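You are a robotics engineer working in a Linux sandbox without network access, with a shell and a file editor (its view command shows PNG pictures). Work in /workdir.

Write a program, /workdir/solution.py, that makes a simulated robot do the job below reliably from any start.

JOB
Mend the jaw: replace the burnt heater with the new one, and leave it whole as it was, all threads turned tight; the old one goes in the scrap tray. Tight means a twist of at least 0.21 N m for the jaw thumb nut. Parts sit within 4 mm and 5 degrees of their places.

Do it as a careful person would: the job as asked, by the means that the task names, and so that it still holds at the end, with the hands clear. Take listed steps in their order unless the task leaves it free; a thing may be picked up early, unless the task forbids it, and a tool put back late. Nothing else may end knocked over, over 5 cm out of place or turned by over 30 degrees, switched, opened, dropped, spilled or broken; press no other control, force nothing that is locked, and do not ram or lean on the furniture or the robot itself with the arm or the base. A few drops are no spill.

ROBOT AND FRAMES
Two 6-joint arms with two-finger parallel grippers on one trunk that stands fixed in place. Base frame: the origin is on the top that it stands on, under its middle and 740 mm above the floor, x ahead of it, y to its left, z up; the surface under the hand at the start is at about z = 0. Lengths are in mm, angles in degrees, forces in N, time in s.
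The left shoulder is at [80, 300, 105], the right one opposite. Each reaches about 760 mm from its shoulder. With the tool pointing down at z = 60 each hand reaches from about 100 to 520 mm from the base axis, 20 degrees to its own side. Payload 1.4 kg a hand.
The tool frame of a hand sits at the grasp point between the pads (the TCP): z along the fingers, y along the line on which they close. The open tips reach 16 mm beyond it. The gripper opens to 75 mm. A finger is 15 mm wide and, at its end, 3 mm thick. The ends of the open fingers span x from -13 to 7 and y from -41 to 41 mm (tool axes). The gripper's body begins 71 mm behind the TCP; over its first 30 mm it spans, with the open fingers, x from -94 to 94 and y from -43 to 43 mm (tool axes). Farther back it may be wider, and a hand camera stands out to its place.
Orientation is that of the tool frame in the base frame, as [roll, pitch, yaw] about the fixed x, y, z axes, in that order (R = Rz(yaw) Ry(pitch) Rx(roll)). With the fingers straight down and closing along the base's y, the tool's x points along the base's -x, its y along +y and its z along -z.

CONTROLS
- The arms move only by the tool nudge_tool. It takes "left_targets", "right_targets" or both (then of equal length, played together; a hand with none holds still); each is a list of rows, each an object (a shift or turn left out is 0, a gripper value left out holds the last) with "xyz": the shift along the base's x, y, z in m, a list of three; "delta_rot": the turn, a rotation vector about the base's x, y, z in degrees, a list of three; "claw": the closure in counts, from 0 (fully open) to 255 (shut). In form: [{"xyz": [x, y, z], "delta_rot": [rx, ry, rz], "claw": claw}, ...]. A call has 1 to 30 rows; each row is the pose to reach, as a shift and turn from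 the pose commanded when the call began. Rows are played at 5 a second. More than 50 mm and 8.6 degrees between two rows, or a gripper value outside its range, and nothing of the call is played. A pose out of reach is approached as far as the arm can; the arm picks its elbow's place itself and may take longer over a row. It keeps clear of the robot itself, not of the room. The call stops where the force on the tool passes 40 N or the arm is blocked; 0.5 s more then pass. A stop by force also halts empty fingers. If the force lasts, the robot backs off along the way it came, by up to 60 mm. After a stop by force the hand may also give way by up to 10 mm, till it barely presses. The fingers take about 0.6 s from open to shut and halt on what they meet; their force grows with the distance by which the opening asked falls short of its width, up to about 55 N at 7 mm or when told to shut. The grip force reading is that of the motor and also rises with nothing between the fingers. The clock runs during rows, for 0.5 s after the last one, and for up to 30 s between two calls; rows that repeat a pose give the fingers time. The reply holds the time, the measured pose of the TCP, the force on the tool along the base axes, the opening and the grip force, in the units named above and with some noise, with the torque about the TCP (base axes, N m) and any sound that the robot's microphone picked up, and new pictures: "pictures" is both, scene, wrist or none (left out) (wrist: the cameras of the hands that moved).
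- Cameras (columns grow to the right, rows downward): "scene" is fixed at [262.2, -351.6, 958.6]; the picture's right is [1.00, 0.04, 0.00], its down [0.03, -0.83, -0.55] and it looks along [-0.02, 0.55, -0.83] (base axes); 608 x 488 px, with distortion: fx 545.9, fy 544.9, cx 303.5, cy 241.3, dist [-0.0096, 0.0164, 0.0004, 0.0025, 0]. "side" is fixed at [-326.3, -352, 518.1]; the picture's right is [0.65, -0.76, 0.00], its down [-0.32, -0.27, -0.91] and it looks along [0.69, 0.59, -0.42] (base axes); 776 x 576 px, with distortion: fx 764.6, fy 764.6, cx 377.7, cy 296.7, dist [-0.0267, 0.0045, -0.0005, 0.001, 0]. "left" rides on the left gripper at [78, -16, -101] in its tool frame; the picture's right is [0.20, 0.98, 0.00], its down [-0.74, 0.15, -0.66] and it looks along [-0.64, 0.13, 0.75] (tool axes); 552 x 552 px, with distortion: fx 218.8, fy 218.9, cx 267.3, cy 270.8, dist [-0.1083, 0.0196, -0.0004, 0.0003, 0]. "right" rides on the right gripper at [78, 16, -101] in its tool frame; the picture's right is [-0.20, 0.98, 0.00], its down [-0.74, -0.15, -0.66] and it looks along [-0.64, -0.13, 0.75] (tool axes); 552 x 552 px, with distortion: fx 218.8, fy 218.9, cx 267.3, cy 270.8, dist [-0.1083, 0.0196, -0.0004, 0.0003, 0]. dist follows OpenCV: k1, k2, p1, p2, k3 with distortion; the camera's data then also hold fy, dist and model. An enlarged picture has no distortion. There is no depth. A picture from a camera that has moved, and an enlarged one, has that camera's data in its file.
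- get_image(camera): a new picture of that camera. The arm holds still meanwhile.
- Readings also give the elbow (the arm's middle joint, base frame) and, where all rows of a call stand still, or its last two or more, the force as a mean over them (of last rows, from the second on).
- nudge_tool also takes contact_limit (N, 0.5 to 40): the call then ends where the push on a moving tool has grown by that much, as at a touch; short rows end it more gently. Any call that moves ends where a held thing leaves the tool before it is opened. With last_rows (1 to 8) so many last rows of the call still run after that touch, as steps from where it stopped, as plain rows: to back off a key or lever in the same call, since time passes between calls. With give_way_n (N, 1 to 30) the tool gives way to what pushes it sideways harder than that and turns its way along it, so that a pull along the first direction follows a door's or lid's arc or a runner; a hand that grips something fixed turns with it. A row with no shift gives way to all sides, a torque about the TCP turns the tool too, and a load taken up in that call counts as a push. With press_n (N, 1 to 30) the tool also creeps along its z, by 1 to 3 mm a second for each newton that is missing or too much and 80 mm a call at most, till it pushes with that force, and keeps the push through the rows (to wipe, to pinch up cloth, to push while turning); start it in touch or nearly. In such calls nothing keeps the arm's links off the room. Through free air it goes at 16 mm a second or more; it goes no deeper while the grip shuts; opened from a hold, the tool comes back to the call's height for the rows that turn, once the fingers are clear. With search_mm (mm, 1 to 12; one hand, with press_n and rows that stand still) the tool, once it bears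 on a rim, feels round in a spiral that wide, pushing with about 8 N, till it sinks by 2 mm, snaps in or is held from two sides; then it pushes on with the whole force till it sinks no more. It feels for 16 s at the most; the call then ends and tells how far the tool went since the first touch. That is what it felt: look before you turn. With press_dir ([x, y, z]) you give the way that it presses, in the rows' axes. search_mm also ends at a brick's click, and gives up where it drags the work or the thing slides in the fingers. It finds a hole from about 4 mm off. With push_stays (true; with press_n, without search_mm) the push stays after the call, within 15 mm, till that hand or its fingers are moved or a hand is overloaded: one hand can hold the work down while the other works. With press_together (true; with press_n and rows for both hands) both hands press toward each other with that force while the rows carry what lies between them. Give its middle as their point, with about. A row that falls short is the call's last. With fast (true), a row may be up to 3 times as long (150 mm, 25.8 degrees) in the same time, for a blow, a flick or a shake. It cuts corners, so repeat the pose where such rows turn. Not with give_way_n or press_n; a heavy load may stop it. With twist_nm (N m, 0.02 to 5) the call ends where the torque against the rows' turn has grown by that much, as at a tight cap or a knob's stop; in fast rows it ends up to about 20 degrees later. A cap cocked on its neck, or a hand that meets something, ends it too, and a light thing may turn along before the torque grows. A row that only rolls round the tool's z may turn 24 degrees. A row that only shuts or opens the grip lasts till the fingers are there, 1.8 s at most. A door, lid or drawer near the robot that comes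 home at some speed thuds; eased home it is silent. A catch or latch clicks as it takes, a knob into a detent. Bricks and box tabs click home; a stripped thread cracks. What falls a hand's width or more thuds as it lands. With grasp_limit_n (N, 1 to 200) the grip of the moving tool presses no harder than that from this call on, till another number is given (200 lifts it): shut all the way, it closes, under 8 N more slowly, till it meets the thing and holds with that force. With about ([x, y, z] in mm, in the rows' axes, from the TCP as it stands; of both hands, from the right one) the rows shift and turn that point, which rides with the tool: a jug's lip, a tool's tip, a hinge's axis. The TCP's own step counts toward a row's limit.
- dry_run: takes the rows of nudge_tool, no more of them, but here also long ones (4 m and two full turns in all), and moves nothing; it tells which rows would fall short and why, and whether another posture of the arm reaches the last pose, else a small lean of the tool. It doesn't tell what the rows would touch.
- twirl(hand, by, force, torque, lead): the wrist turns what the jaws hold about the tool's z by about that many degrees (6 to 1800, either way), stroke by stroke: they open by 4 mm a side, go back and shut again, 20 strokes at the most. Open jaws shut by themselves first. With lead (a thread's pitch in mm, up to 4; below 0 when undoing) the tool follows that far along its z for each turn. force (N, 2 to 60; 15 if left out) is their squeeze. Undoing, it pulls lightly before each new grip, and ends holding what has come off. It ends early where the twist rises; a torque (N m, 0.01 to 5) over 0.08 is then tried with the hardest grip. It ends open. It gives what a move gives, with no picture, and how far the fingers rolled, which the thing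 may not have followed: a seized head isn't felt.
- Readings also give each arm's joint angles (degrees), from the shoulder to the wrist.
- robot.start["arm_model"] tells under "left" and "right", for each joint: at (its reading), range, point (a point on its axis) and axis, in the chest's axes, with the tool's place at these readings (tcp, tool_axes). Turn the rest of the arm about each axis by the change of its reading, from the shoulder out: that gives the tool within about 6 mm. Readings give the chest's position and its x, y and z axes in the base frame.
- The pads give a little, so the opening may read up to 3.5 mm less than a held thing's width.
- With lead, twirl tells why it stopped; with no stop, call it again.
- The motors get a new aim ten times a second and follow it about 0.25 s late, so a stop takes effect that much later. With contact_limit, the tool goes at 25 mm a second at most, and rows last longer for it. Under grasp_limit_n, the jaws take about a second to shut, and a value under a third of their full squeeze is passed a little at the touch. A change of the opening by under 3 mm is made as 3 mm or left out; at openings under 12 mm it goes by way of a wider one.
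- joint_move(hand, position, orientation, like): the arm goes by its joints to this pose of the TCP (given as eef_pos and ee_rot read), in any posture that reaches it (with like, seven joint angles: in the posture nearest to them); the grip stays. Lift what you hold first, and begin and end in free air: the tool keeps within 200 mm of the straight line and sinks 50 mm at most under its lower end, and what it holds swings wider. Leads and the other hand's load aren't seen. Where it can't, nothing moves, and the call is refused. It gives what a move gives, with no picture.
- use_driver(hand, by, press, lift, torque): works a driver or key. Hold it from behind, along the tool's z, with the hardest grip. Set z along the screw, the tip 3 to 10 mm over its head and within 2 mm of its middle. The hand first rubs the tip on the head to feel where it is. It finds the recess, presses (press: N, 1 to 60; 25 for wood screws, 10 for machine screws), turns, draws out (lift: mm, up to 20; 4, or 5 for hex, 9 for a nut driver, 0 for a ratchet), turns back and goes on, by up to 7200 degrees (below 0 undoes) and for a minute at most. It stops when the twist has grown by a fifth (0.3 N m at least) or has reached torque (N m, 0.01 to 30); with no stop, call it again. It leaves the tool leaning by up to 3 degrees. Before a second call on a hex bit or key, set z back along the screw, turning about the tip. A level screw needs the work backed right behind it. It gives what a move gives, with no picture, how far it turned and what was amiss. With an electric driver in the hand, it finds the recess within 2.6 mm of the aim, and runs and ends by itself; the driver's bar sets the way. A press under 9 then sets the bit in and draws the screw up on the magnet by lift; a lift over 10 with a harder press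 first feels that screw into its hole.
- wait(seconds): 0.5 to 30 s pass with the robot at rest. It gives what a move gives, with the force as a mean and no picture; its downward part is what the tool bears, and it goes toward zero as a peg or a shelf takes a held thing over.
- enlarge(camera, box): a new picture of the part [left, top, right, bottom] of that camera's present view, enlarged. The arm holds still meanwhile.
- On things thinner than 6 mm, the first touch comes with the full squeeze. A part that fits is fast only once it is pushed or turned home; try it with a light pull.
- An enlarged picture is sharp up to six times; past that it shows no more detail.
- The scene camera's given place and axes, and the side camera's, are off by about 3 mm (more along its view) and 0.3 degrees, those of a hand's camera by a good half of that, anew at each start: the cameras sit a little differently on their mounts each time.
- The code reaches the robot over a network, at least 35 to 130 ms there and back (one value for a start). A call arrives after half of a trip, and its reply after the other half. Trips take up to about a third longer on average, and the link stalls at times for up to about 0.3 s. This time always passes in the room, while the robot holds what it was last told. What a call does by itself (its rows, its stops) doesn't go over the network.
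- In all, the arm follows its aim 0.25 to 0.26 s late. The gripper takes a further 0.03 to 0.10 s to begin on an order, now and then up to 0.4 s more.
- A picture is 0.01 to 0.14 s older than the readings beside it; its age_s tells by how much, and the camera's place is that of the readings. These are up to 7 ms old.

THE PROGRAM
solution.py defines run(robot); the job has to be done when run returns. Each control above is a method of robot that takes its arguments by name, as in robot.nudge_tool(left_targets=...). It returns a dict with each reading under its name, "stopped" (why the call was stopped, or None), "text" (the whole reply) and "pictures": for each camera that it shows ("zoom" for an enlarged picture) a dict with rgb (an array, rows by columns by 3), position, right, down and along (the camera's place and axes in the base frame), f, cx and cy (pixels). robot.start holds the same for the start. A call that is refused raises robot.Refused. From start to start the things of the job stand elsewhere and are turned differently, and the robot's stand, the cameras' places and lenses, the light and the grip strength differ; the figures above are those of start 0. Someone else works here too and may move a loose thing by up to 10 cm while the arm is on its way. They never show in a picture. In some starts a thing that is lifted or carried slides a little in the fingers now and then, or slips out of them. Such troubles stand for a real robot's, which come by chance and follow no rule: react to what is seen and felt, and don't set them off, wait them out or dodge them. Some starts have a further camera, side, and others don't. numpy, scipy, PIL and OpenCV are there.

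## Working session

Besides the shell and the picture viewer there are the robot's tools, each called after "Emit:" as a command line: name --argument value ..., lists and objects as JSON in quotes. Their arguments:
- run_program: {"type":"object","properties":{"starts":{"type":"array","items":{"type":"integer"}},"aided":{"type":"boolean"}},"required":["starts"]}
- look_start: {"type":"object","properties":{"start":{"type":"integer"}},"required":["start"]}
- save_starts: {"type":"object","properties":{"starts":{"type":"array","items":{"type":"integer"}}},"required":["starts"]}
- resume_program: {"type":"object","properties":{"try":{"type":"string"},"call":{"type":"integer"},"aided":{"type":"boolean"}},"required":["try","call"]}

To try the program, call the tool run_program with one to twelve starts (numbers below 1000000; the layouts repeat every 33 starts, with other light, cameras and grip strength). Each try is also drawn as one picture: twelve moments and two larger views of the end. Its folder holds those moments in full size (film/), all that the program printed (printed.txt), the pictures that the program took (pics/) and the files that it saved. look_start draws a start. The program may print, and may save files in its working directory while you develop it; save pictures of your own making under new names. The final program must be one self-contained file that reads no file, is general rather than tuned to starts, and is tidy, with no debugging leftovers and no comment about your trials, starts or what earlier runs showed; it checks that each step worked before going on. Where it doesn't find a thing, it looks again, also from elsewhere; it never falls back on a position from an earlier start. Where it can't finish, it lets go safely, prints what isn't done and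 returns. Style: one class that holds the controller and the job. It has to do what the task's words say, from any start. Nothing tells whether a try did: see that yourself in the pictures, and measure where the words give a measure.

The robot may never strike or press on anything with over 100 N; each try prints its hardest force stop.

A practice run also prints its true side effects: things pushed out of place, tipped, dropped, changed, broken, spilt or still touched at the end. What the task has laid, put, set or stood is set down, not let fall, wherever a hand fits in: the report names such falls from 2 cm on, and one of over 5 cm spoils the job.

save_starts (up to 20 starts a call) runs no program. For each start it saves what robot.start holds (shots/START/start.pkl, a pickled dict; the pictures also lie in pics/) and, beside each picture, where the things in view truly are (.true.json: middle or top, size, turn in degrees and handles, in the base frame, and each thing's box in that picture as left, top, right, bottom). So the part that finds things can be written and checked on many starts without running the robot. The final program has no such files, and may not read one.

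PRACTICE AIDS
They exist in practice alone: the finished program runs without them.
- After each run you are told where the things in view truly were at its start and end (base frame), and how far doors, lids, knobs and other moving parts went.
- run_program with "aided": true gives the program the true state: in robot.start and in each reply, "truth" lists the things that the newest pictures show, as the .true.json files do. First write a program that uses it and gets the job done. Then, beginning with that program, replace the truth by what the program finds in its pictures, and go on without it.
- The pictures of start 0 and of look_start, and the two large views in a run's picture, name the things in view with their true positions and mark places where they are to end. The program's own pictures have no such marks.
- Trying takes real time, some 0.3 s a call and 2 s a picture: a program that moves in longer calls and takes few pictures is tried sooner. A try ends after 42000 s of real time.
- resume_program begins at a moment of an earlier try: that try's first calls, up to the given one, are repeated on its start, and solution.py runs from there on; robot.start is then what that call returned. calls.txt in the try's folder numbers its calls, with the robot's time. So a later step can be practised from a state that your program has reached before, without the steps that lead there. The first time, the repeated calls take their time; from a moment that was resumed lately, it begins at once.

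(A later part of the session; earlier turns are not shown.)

```bash
cd /workdir && ls && wc -l src/*.py && cat src/1_geom.py src/2_shapes.py src/3_things.py
```

```text
dev
exp
mk
old
pics
runs
shots
solution.py
src
start0
tools
view
   82 src/1_geom.py
  116 src/2_shapes.py
  115 src/3_things.py
  198 src/4_vision.py
   76 src/5_arm.py
  611 src/6_job.py
 1198 total
"""Replaces the burnt heater of a crimp jaw, with the arm that stands nearest to it.

Things are found by their colours and then measured by fitting their edges to enlarged pictures. The jaw is
bolted down and serves as the landmark from which the error of the arm's readings is learnt.
Poses are 4 x 4 matrices in the base frame; lengths are in mm and angles in degrees.
"""
import itertools
import math
from collections import namedtuple
from types import SimpleNamespace

import cv2
import numpy as np
from scipy.spatial import ConvexHull
from scipy.spatial.transform import Rotation

# ------------------------------------------------------------------------------------------------ poses

UP = np.array([0.0, 0.0, 1.0])


def pose(xyz=(0, 0, 0), turn=(0, 0, 0)):
    """The pose with this origin, turned by this rotation vector."""
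    out = np.eye(4)
    out[:3, :3] = cv2.Rodrigues(np.radians(np.asarray(turn, float)))[0]
    out[:3, 3] = xyz
    return out


def framed(origin, axes):
    """The pose with this origin and these x, y and z axes."""
    return pose(origin, Rotation.from_matrix(np.transpose(axes)).as_rotvec(degrees=True))


def inv(T):
    out = np.eye(4)
    out[:3, :3] = T[:3, :3].T
    out[:3, 3] = -T[:3, :3].T @ T[:3, 3]
    return out


def apply(T, points):
    return np.asarray(points, float) @ T[:3, :3].T + T[:3, 3]


def raised(T, by):
    return pose(by * UP) @ T


def gap(A, B):
    """The shift and the rotation vector, as six numbers, that lead from pose A to pose B."""
    return np.r_[B[:3, 3] - A[:3, 3], Rotation.from_matrix(B[:3, :3] @ A[:3, :3].T).as_rotvec(degrees=True)]


def stepped(T, step):
    """The pose that this shift and rotation vector lead to."""
    out = pose(turn=step[3:]) @ T
    out[:3, 3] = T[:3, 3] + step[:3]
    return out


def norm(v):
    return float(np.linalg.norm(v))


def wrap(angle):
    return (angle + 180) % 360 - 180


def bearing(v):
    return math.degrees(math.atan2(v[1], v[0]))


def slant(a, b=UP):
    """The angle between two unit vectors."""
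    return math.degrees(math.acos(np.clip(np.dot(a, b), -1, 1)))


def levelled(T, z=0):
    return pose((*T[:2, 3], z), bearing(T[:, 0]) * UP)


# ------------------------------------------------------------------------------------------------ shapes

# A row of edges holds a point, the edge's direction, the two faces that meet there, whether they meet in a crease,
# how much the edge counts and the length that the point stands for. A solid is convex: its planes and a ball round it.
Shape = namedtuple('Shape', 'edges solids')
NOTHING = Shape(np.zeros((0, 15)), [])


def union(*shapes):
    return Shape(np.vstack([shape.edges for shape in (NOTHING, *shapes)]), sum((shape.solids for shape in shapes), []))


def placed(shape, T):
    rows, back = shape.edges.copy(), inv(T)
    rows[:, :3] = apply(T, rows[:, :3])
    rows[:, 3:12] = (rows[:, 3:12].reshape(-1, 3) @ T[:3, :3].T).reshape(-1, 9)
    return Shape(rows, [(planes @ back, apply(T, middle), size) for planes, middle, size in shape.solids])


def edges_of(shape):
    """The edges that count, without the solids."""
    return Shape(shape.edges[shape.edges[:, 13] > 0], [])


def edge(a, b, face1, face2, crease, weight):
    length = norm(b - a)
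    count = int(length / (1.5 if weight else 8) + 0.77) or 1
    points = a + np.outer((np.arange(count) + 0.5) / count, b - a)
    common = np.r_[(b - a) / length, face1, face2, crease, weight, length / count]
    return Shape(np.hstack([points, np.tile(common, (count, 1))]), [])


def solid(corners):
    middle = corners.mean(axis=0)
    planes = np.unique(ConvexHull(corners).equations.round(4), axis=0)
    return Shape(NOTHING.edges, [(planes, middle, np.linalg.norm(corners - middle, axis=1).max())])


def circle(centre, radius, count=28):
    angles = np.arange(count) * 2 * math.pi / count
    return np.asarray(centre, float) + radius * 1.004 * np.c_[np.cos(angles), np.sin(angles)]


def rectangle(x, y):
    return np.array([(x[0], y[0]), (x[1], y[0]), (x[1], y[1]), (x[0], y[1])], float)


def rounded(half, radius):
    """A rectangle about the origin with round corners."""
    arc = circle((0, 0), radius, 16)
    return np.array([arc[(4 * k + i) % 16] + np.multiply(signs, np.subtract(half, radius))
                     for k, signs in enumerate(((1, 1), (-1, 1), (-1, -1), (1, -1))) for i in range(5)])


def prism(section, axis, ends, weight=1.0, rims=(1, 1), creases=True):
    """A convex, anticlockwise section drawn out along an axis."""
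    frame = np.roll(np.eye(3), -(axis + 1), axis=0)
    rings = [np.c_[section, np.full(len(section), end)] @ frame for end in ends]
    sides = np.cross(np.roll(rings[0], -1, axis=0) - rings[0], frame[2])
    sides /= np.linalg.norm(sides, axis=1)[:, None]
    parts = [solid(np.vstack(rings))]
    for i in range(len(section)):
        parts.append(edge(rings[0][i], rings[1][i], sides[i - 1], sides[i], creases, weight))
        parts += [edge(ring[i - 1], ring[i], sides[i - 1], sign * frame[2], True, weight * rim)
                  for ring, sign, rim in zip(rings, (-1, 1), rims)]
    return union(*parts)


def box(x, y, z, **how):
    return prism(rectangle(x, y), 2, z, **how)


def rod(centre, radius, axis, ends, **how):
    return prism(circle(centre, radius), axis, ends, creases=False, **how)


def taper(near, far, weight):
    """The solid between two four-cornered sections; only its outline shows."""
    sides = np.cross(np.roll(far, -1, axis=0) - near, far - np.roll(near, -1, axis=0))
    outward = np.sign((sides * (near - (near + far).mean(axis=0) / 2)).sum(1))
    sides *= (outward / np.linalg.norm(sides, axis=1))[:, None]
    return union(solid(np.vstack([near, far])),
                 *(edge(near[i], far[i], sides[i - 1], sides[i], False, weight) for i in range(4)))


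def mark(outline, z, weight=1.0, facing=UP):
    """An outline drawn on a level face."""
    corners = np.c_[outline, np.full(len(outline), z)]
    return union(*(edge(a, b, facing, facing, True, weight) for a, b in zip(corners, np.roll(corners, 1, axis=0))))


def hidden_by(shape, points, eye):
    """Which of these points lie in or behind the shape, seen from the eye."""
    hidden = np.zeros(len(points), bool)
    distance = np.linalg.norm(eye - points, axis=1)
    rays = (eye - points) / distance[:, None]
    for planes, middle, size in shape.solids:
        aside = ((middle - points) ** 2).sum(1) - ((middle - points) * rays).sum(1) ** 2
        near = np.flatnonzero(~hidden & (aside < size ** 2))
        rate = rays[near] @ planes[:, :3].T + 1e-12
        reach = -(points[near] @ planes[:, :3].T + planes[:, 3] + 0.05) / rate
        enter = np.where(rate < 0, reach, 0).max(axis=1)
        hidden[near] = enter < np.minimum(np.where(rate > 0, reach, np.inf).min(axis=1), distance[near])
    return hidden


def clearance(first, second, enough=40):
    """About how far two shapes are apart, up to enough; below zero they overlap."""
    for one, other in ((first, second), (second, first)):
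        points = one.edges[::3, :3]
        for planes, middle, size in other.solids:
            near = points[((points - middle) ** 2).sum(1) < (size + max(enough, 0)) ** 2]
            enough = (near @ planes[:, :3].T + planes[:, 3]).max(axis=1).min(initial=enough)
    return enough


# ------------------------------------------------------------------------------------------------ the things

PAD = np.array([0.0, 0.0, 9.0])  # the place between the finger tips that takes hold of a thing, in the tool's axes
STUDS = {'first nut': (45, 20), 'second nut': (-45, -20)}
GROOVE_Z, BAR_Z, NUT_Z, STUD_TOP = 49.3, 50, 64, 73
PITCH = 1.25


def finger(side):
    levels = ((13.7, -4.7, 0, 2.5), (-1.7, -18.6, 0, 5.3), (-14.8, -30.2, 0.9, 7.8), (-52.3, -64.2, 3.2, 23.9),
              (-72, -70, 4, 25))
    sections = [np.array([(x, side * y, z) for x, y in rectangle((back, 6.6), (inner, outer))])
                for z, back, inner, outer in levels]
    return union(*map(taper, sections, sections[1:], (1, 1, 1, 0)))


FINGERS = {side: finger(side) for side in (-1, 1)}
WRIST = union(box((-94, 14), (-55, 55), (-100, -68), weight=0), box((-110, 5), (-45, 45), (-220, -100), weight=0))
CAMERA = box((60, 105), (-35, 35), (-135, -88), weight=0)


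def hand_shape(opening):
    """The fingers and the wrist, in the tool's axes."""
    return union(WRIST, *(placed(shape, pose((0, side * opening / 2, 0))) for side, shape in FINGERS.items()))


def hand_pose(point, yaw, lean=0):
    """The hand with its pads at this point, facing that way, its fingers pointing down or leaning ahead."""
    return pose(point, yaw * UP) @ pose(turn=(0, 180 - lean, 0)) @ pose(-PAD)


def centred(T):
    """A part's pose in the tool's axes, once the flat pads have drawn it to their middle and squared it up."""
    y, z = np.array([0, math.copysign(1, T[1, 1]), 0]), T[:3, 2] * (1, 0, 1)
    return framed(T[:3, 3] * (1, 0, 1), [np.cross(y, z) / norm(z), y, z / norm(z)])


def spots(colour, xs, ys, z):
    return colour, np.array([(x, y, z) for x in xs for y in ys], float)


def ring(colour, outline, z):
    return colour, np.c_[outline, np.full(len(outline), z)]


def ground(outline):
    return [ring('table', outline, 0)]


# A kind of thing has its shape, patches of colour that tell it from others, a border round it where the table
# shows, and the ways in which it may lie on the table.
Kind = namedtuple('Kind', 'shape patches border ways', defaults=[(pose(), pose(turn=180 * UP))])

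JAW = Kind(
    union(box((-99.9, 99.9), (-44.9, 44.9), (0, 6.9), rims=(0.3, 1)),
          *(mark(circle((x, y), 7.5), 9.25) for x in (-89, 89) for y in (-34, 34)),
          mark(rectangle((-30.2, 30.2), (-45, -35.5)), 8),
          box((-74.9, 74.9), (-30, 30), (16, 38.2), rims=(1, 0)),
          box((-74.9, 74.9), (-34.1, -30), (17, 38.7), weight=0.4),
          *(edges_of(box(xs, (-30, 30), (38.2, 49.3), rims=(0.2, 1))) for xs in ((-74.9, -15.1), (15.1, 74.9))),
          *(box(xs, ys, (38.2, 49.3), weight=0) for xs in ((-74.9, -15.1), (15.1, 74.9))
            for ys in ((-30, -6.7), (6.7, 30))), box((-74.9, -57.5), (-30, 30), (38.2, 49.3), weight=0),
          *(rod(stud, 3.85, 2, (49.3, STUD_TOP), rims=(0.3, 0.5)) for stud in STUDS.values())),
    [spots('blue', (-90, 90), (-18, 0, 18), 7), spots('blue', (-65, -45, 45, 65), (-40, 40), 7)],
    ground(rounded((114, 59), 45)))

BAR = Kind(
    union(box((-70, 70), (-29, 29), (0, 14)), box((-17.5, 17.5), (-6.2, 6.2), (14, 29), weight=0.3),
          *(mark(circle(stud, 4.6), 14, weight=0.5) for stud in STUDS.values())),
    [spots('pale', (-60, -30, 0, 30, 60), (-20, 0, 20), 14)], ground(rounded((84, 44), 25)))

NUT = Kind(
    union(rod((0, 0), 13.7, 2, (19, 29.5)), rod((0, 0), 7.75, 2, (0, 19)),
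          mark(circle((0, 0), 4.25), 29.5), mark(circle((0, 0), 4.25), 0, facing=-UP)),
    [ring('brass', circle((0, 0), 9, 10), 29)], ground(circle((0, 0), 30, 12)),
    [pose(), pose(29.5 * UP, (180, 0, 0)),
     *(pose(turn=yaw * UP) @ pose((-17, 0, 7.4), (0, 72.6, 0)) for yaw in range(0, 360, 30))])

HEATER = union(rod((0, 0), 6.05, 0, (-56.3, 76.6)), rod((0, 0), 9.4, 0, (76.6, 96.7)), rod((0, 0), 2.2, 0, (96.7, 106)))
LYING = ground(rounded((100, 20), 15) + (25, 0)), [pose((x, 0, 7.4), yaw * UP) for x, yaw in ((0, 0), (22, 180))]
OLD_HEATER = Kind(HEATER, [spots('dark', range(-50, 75, 10), (0,), 0)], *LYING)
NEW_HEATER = Kind(HEATER, [spots('pale', range(-50, 75, 20), (0,), 3), spots('pale', (83, 92), (-4, 4), 5)], *LYING)

REST = Kind(
    union(box((-73.7, 73.7), (-27.3, 27.3), (0, 5), rims=(0.3, 1)),
          mark(circle((63.5, -18), 7.06), 7.3), mark(circle((-63.5, 18), 7.06), 7.3),
          mark(rectangle((-34.4, 35), (-25, -13.65)), 5.9),
          *(box(xs, ys, (5, 27.2), weight=0.3) for xs in ((-48.7, -39.1), (49.75, 59))
            for ys in ((-11.3, -4.65), (9.65, 16.3)))),
    [spots('blue', range(-45, 70, 18), (21,), 5), spots('blue', (-67, -55, -43, 45), (-20,), 5),
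     spots('pale', (-28, -10, 10, 28), (-19,), 6)], ground(rounded((90, 42), 35)))
ON_REST = pose((-8, 1.5, 25))

TRAY = Kind(
    union(edges_of(prism(rounded((105, 55), 12), 2, (0, 35), creases=False)),
          box((-100, 100), (-50, 50), (0.5, 4), weight=0),
          *(box((-98, 98), ys, (0.5, 34.5), weight=0) for ys in ((-54, -50), (50, 54))),
          *(box(xs, (-48, 48), (0.5, 34.5), weight=0) for xs in ((-104, -100), (100, 104)))),
    [spots('red', range(-99, 100, 33), (-49, 0, 49), z) for z in (4, 32)], [])

KINDS = {'jaw': JAW, 'bar': BAR, 'first nut': NUT, 'second nut': NUT, 'burnt heater': OLD_HEATER,
         'new heater': NEW_HEATER, 'rest': REST, 'tray': TRAY}

CLOSED_JAW = Kind(
    union(JAW.shape, placed(BAR.shape, pose(BAR_Z * UP)), placed(HEATER, pose(GROOVE_Z * UP)),
          *(placed(NUT.shape, pose((*stud, NUT_Z))) for stud in STUDS.values())),
    JAW.patches + [spots('pale', (-60, -20, 20, 60), (-12, 12), NUT_Z)]
    + [ring('brass', circle(stud, 8, 5), NUT_Z + 29) for stud in STUDS.values()], JAW.border)
FULL_REST = REST._replace(shape=union(REST.shape, placed(HEATER, ON_REST)))

# the robot's own trunk and the feet of its arms
TRUNK = union(rod((0, 0), 52, 2, (0, 90), weight=0), rod((0, 0), 28, 2, (90, 400), weight=0),
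              *(rod((60, y), 50, 2, (0, 140), weight=0) for y in (-300, 300)))
```

```bash
cd /workdir && cat src/4_vision.py src/5_arm.py
```

```text
# ------------------------------------------------------------------------------------------------ pictures

# support is the share of the visible outline that lies on edges in the picture, length how much of it shows,
# and firm the inverse covariance of the shift and turn in the shape's own axes.
Fit = namedtuple('Fit', 'pose support length firm')


def picture_of(data, camera):
    """A picture with its lens and the pose of its camera."""
    rgb = np.ascontiguousarray(data['rgb'][:, :, :3])
    return SimpleNamespace(rgb=rgb, tones=tones_of(rgb), pose=camera, size=np.array(rgb.shape[1::-1]),
                           focal=np.array([data['f'], data.get('fy', data['f'])], float),
                           centre=np.array([data['cx'], data['cy']], float), dist=data.get('dist', (0,) * 5))


def camera_of(data):
    return framed(data['position'], [data[axis] for axis in ('right', 'down', 'along')])


def tones_of(rgb):
    return np.log(cv2.GaussianBlur(rgb.astype(np.float32), (0, 0), 0.7) + 50)


def shrunk(picture, factor):
    size = np.round(picture.size / factor).astype(int)
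    rgb, scale = cv2.resize(picture.rgb, tuple(size), interpolation=cv2.INTER_AREA), size / picture.size
    return SimpleNamespace(rgb=rgb, tones=tones_of(rgb), pose=picture.pose, size=size, focal=picture.focal * scale,
                           centre=(picture.centre + 0.5) * scale - 0.5, dist=picture.dist)


def project(picture, points):
    """The pixels of points in the base frame; what is behind the camera lands far outside."""
    points = apply(inv(picture.pose), points)
    flat = points[..., :2] / np.maximum(points[..., 2:], 1e-3)
    x, y = flat[..., 0], flat[..., 1]
    k1, k2, p1, p2, k3 = picture.dist
    r2 = np.minimum(x * x + y * y, 6)
    skew = np.stack([2 * p1 * x * y + p2 * (r2 + 2 * x * x), p1 * (r2 + 2 * y * y) + 2 * p2 * x * y], axis=-1)
    bent = flat * (1 + r2 * (k1 + r2 * (k2 + r2 * k3)))[..., None] + np.clip(skew, -0.1, 0.1)
    return np.clip(bent * picture.focal + picture.centre, -1e4, 1e4)


def inside(picture, pixels, margin=3):
    return ((pixels > margin) & (pixels < picture.size - 1 - margin)).all(axis=-1)


def sample(image, pixels, border=cv2.BORDER_REPLICATE):
    return cv2.remap(image, pixels.astype(np.float32), None, cv2.INTER_LINEAR, borderMode=border)


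def colours_of(picture):
    """For each named colour a map: 1 where it shows, 0 where it is too dark to tell, else negative."""
    hue, saturation, value = cv2.split(cv2.cvtColor(cv2.GaussianBlur(picture.rgb, (0, 0), 0.6), cv2.COLOR_RGB2HSV))
    dark = value < 45
    shown = {'table': (hue > 55) & (hue < 96) & (saturation > 55) & (value > 30),
             'blue': (hue > 96) & (hue < 128) & (saturation > 90) & (value > 30),
             'red': ((hue < 7) | (hue > 170)) & (saturation > 140) & ~dark,
             'brass': (hue > 7) & (hue < 56) & (saturation > np.where(hue < 33, 145, 190)) & (value > 22),
             'pale': (saturation < 85) & (value > 95),
             'dark': (value < 70) & ((hue < 45) | (hue > 110) | (value < 25))}
    return {name: np.where(mask, 1, np.where(dark, 0, -0.5)).astype(np.float32) for name, mask in shown.items()}


def scan(picture, patches, middle, reach, cell, count=3):
    """The level places on the table, round middle, where these patches of colour match best, with their scores."""
    colours = colours_of(picture)
    rim = int(max(np.abs(points[:, :2]).max() for _, points in patches) * 1.5 / cell) + 1
    half = int(reach / cell)
    line = np.arange(-half - rim, half + rim + 1) * cell
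    ground = np.stack(np.meshgrid(line + middle[0], line + middle[1], [0.0], indexing='ij'), axis=-1)[:, :, 0]
    layers = [cv2.blur(sample(colours[colour], project(picture, ground + points[0, 2] * UP), cv2.BORDER_CONSTANT),
                       (2, 2) if cell > 2 else (3, 3)) / len(points) / len(patches) for colour, points in patches]
    yaws, side = range(0, 360, 6), 2 * half + 1
    scores = np.array([sum(layer[i:i + side, j:j + side] for layer, (_, points) in zip(layers, patches)
                           for i, j in np.round(apply(pose(turn=yaw * UP), points)[:, :2] / cell).astype(int) + rim)
                       for yaw in yaws])
    best, found = scores.max(axis=0), []
    for _ in range(count):
        i, j = np.unravel_index(best.argmax(), best.shape)
        found.append((float(best[i, j]), pose(ground[i + rim, j + rim], yaws[scores[:, i, j].argmax()] * UP)))
        cv2.circle(best, (int(j), int(i)), max(rim // 3, 5), -1, -1)
    return found


def likeness(picture, patches, T, others):
    """How well the patches of colour that are in view match, from -0.5 to 1."""
    colours, seen = colours_of(picture), []
    for colour, points in patches:
        points = apply(T, points)
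        pixels = project(picture, points)
        pixels = pixels[inside(picture, pixels) & ~hidden_by(others, points, picture.pose[:3, 3])].astype(int)
        seen += list(colours[colour][pixels[:, 1], pixels[:, 0]])
    return float(np.mean(seen)) if seen else 0.0


def outline(picture, shape, T, others):
    """The edge points that show: where they are on the shape, their pixels, directions across, and weights."""
    eye, rows = apply(inv(T), picture.pose[:3, 3]), shape.edges
    front1, front2 = (((eye - rows[:, :3]) * rows[:, k:k + 3]).sum(1) > 0 for k in (6, 9))
    rows = rows[((front1 != front2) | (front1 & (rows[:, 12] > 0))) & (rows[:, 13] > 0)]
    rows = rows[inside(picture, project(picture, apply(T, rows[:, :3])))]
    rows = rows[~hidden_by(others, apply(T, rows[:, :3]), picture.pose[:3, 3])]
    rows = rows[~hidden_by(shape, rows[:, :3], eye)]
    pixels = project(picture, apply(T, rows[:, :3]))
    along = project(picture, apply(T, rows[:, :3] + rows[:, 3:6] * rows[:, 14:])) - pixels
    length = np.linalg.norm(along, axis=1) + 1e-9
    return rows[:, :3], pixels, along[:, ::-1] * (1, -1) / length[:, None], rows[:, 13] * np.minimum(length, 6) / 4


def colour_steps(picture, pixels, across, reach):
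    """Offsets and strengths of the steps in colour on short lines across an outline."""
    offsets = np.arange(-reach - 2, reach + 3)
    lines = pixels[:, None] + offsets[None, :, None] * across[:, None]
    profile = sum(sample(picture.tones, lines + k * across[:, None, ::-1] * (1, -1)) for k in (-1.5, 0, 1.5)) / 3
    slope = np.linalg.norm(profile[:, 2:] - profile[:, :-2], axis=2)
    before, here, after = slope[:, :-2], slope[:, 1:-1], slope[:, 2:]
    peak = (here >= before) & (here > after)
    exact = offsets[2:-2] + np.where(peak, 0.5 * (before - after) / np.minimum(before - 2 * here + after, -1e-9), 0)
    return exact, np.where(peak, here ** 2 / (here ** 2 + 0.15 ** 2), 0)


def ridges_of(picture):
    """For each of eight directions, a blurred map of the edges that face that way."""
    smooth = cv2.GaussianBlur(picture.tones, (0, 0), 0.8)
    dx, dy = (cv2.Sobel(smooth, cv2.CV_32F, *order, scale=0.25) for order in ((1, 0), (0, 1)))
    xx, yy, xy = (dx * dx).sum(2), (dy * dy).sum(2), (dx * dy).sum(2)
    strength = (xx + yy) / (cv2.GaussianBlur(xx + yy, (0, 0), 2.5) * 2 + 0.12 ** 2)
    angle = np.arctan2(2 * xy, xx - yy)
    ridges = np.array([cv2.GaussianBlur(strength * np.exp(4 * (np.cos(angle - k * math.pi / 4) - 1)), (0, 0), 1.6)
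                       for k in range(8)])
    return ridges - 0.6 * ridges.mean(axis=0)


def refine(picture, shape, T, guess, spread, others, widths=(4, 3, 2, 1.4, 1, 1)):
    """Draws a shape from pose T onto the nearest edges; spread is how far from guess it may be, in its own axes."""
    middle, spread = pose(shape.edges[:, :3].mean(axis=0)), np.asarray(spread, float)
    for width in widths:
        points, pixels, across, weight = outline(picture, shape, T, others)
        if len(points) < 8:
            return Fit(T, 0.0, 0.0, np.diag(spread ** -2))
        offset, strength = colour_steps(picture, pixels, across, int(3 * width + 1))
        nudged = (T @ middle @ pose(*np.split(step, 2)) @ inv(middle) for step in np.eye(6) / 100)
        slopes = np.stack([((project(picture, apply(U, points)) - pixels) * across).sum(1) * 100 for U in nudged], 1)
        away, step, rows = gap(np.eye(4), inv(guess @ middle) @ T @ middle), np.zeros(6), np.arange(len(points))
        for _ in range(6):
            match = strength * np.exp(-0.5 * ((offset - (slopes @ step)[:, None]) / width) ** 2)
            best = match.argmax(axis=1)
            trust = weight * match[rows, best] / (4 * width ** 2)
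            firm = slopes.T @ (slopes * trust[:, None]) + np.diag(spread ** -2)
            step = np.linalg.solve(firm, slopes.T @ (trust * offset[rows, best]) - away / spread ** 2)
        T = T @ middle @ pose(*np.split(step, 2)) @ inv(middle)
    return Fit(T, float(weight @ match[rows, best] / weight.sum()), weight.sum(), firm)


def merit(fit):
    return fit.support * fit.length ** 0.4


def fit_shape(picture, shape, guess, slack, spread, others=NOTHING):
    """Slides a shape's outline over the picture by up to slack mm, and refines the best places."""
    eye, middle = picture.pose[:3, 3], apply(guess, shape.edges[:, :3].mean(axis=0))
    view = (middle - eye) / norm(middle - eye)
    per_mm = picture.focal[0] / max((middle - eye) @ picture.pose[:3, 2], 30)
    coarse = shrunk(picture, np.clip(slack * per_mm / 16, 1, 3))
    per_mm *= coarse.size[0] / picture.size[0]
    reach = int(slack * per_mm) + 2
    points, _, across, weight = (part[::len(part) // 350 + 1] for part in outline(coarse, shape, guess, others))
    ridges = np.pad(ridges_of(coarse), ((0, 0), (2 * reach,) * 2, (2 * reach,) * 2))
    ways = np.round(np.arctan2(across[:, 1], across[:, 0]) * 8 / math.pi).astype(int) % 8
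    places = []
    for turn, depth in itertools.product((0, -3, 3) if slack > 9 else (0,), (0, -0.5, 0.5) if len(points) else ()):
        trial = pose(middle + view * depth * slack, view * turn) @ pose(-middle) @ guess
        corners = np.clip(project(coarse, apply(trial, points)).round().astype(int) + reach,
                          0, coarse.size + 2 * reach - 1)
        score = sum(w * ridges[k, v:v + 2 * reach + 1, u:u + 2 * reach + 1]
                    for (u, v), k, w in zip(corners, ways, weight))
        tops = sorted(np.argwhere(score == cv2.dilate(score, np.ones((7, 7)))), key=lambda top: -score[tuple(top)])
        places += [(score[v, u], pose(picture.pose[:3, :2] @ (u - reach, v - reach) / per_mm) @ trial)
                   for v, u in tops[:2]]
    starts = [guess] + [trial for _, trial in sorted(places, key=lambda place: -place[0])[:3]]
    best = max((refine(coarse, shape, T, guess, spread, others, (3, 2, 1.4, 1)) for T in starts), key=merit)
    return refine(picture, shape, best.pose, guess, spread, others, (2.5, 1.6, 1, 1))


def zoom_box(picture, shape, T, slack):
    """The part of a picture that holds the shape and some room round it, or None if it is out of view."""
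    points = apply(T, shape.edges[::4, :3])
    pixels = project(picture, points)
    keep = inside(picture, pixels)
    if keep.mean() < 0.25:
        return None
    per_mm = picture.focal[0] / np.linalg.norm(points[keep] - picture.pose[:3, 3], axis=1)[:, None]
    low, high = (pixels[keep] - slack * per_mm - 4).min(axis=0), (pixels[keep] + slack * per_mm + 4).max(axis=0)
    half = np.minimum(max((high - low).max() / 2, 60 * per_mm.mean(), 45), picture.size / 2)
    middle = np.clip((low + high) / 2, half, picture.size - half)
    return [int(side) for side in (*(middle - half), *(middle + half))]


# ------------------------------------------------------------------------------------------------ the arm

# How far off the readings may be: the joints' zeros, their sag, the place and heading of the arm's foot,
# the seat of the hand, and last the play that changes from one pose to the next.
ERROR_SPREAD = np.r_[[2] * 6, [1.5] * 4, 7, 7, 3, 0.5, [0.6] * 3, [0.25] * 3, [0.6] * 3, [0.2] * 3]


def arm_of(start, hand):
    model, chest = start['arm_model'][hand], framed(start['chest position'], start['chest axes'])
    used = np.flatnonzero(np.linalg.norm(model['axis'], axis=1) > 0.5)
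    at, limits, axes, points = (np.array(model[key], float)[used] for key in ('at', 'range', 'axis', 'point'))
    limits[2, 0] = max(limits[2, 0], 28)  # the elbow is never stretched out
    return SimpleNamespace(used=used, at=at, limits=limits, axes=axes @ chest[:3, :3].T, points=apply(chest, points),
                           tool=chest @ framed(model['tcp'], model['tool_axes']))


def reading_of(readings, hand):
    turn = Rotation.from_euler('xyz', readings[f'{hand}_ee_rot'], degrees=True)
    return pose(readings[f'{hand}_eef_pos'], turn.as_rotvec(degrees=True))


def forward(arm, angles):
    """The tool's pose at these joint angles, and its shift and turn for a degree of each joint."""
    T, axes, points = np.eye(4), [], []
    for axis, point, angle in zip(arm.axes, arm.points, angles - arm.at):
        axes.append(T[:3, :3] @ axis)
        points.append(apply(T, point))
        T = T @ pose(point, axis * angle) @ pose(-point)
    T = T @ arm.tool
    return T, np.vstack([np.radians(np.cross(axes, T[:3, 3] - points)).T, np.transpose(axes)])


def outward(arm, T):
    """The bearing of a pose from the arm's foot."""
    return bearing(T[:3, 3] - arm.points[0])


def heading(arm, T):
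    """Which way the hand faces, counted on from straight outward so that the wrist can follow."""
    return outward(arm, T) + wrap(bearing(T[:, 1]) - 90 - outward(arm, T))


def inverse(arm, target):
    """The joint angles for this pose, and how many degrees they keep from their limits (below zero: out of reach)."""
    angles = arm.at.copy()
    swing = outward(arm, target) - outward(arm, arm.tool)
    angles[0] += swing * arm.axes[0, 2]
    angles[5] += (heading(arm, target) - heading(arm, arm.tool) - swing) * arm.axes[5, 2]
    for _ in range(12):
        T, slopes = forward(arm, angles)
        miss = gap(T, target)
        if norm(miss) < 0.3:
            return angles, float(np.minimum(angles - arm.limits[:, 0], arm.limits[:, 1] - angles).min())
        step = np.linalg.solve(slopes.T @ slopes + 1e-3 * np.eye(6), slopes.T @ miss)
        angles = angles + step * min(1, 30 / np.abs(step).max())
    return angles, -90.0


def error_terms(arm, angles):
    """How each of the unknown errors shifts and turns the true hand away from its reading."""
    T, slopes = forward(arm, angles)
    weight_at = T[:3, :3] @ (-44, 0, -130)
    load = -np.degrees(slopes[2] + np.radians(np.cross(slopes[3:].T, weight_at))[:, 2]) / 300
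    swivel = np.r_[np.radians(np.cross(UP, T[:3, 3] - arm.tool[:3, 3])), UP]
    return np.column_stack([slopes, (slopes * load)[:, 1:5], np.eye(6)[:, :3], swivel,
                            np.kron(np.eye(2), T[:3, :3]), np.eye(6)])


def between(arm, start, end, mm, degrees):
    """Poses on the way from start to end, at most so far apart, with the wrist rolling the way that it can."""
    roll = (heading(arm, end) - heading(arm, start)) * UP
    rest = gap(stepped(start, np.r_[0, 0, 0, roll]), end)
    count = math.ceil(max(norm(rest[:3]) / mm, (norm(roll) + norm(rest[3:])) / degrees, 1e-6))
    return [stepped(stepped(start, np.r_[0, 0, 0, roll] * k / count), rest * k / count) for k in range(1, count + 1)]
```

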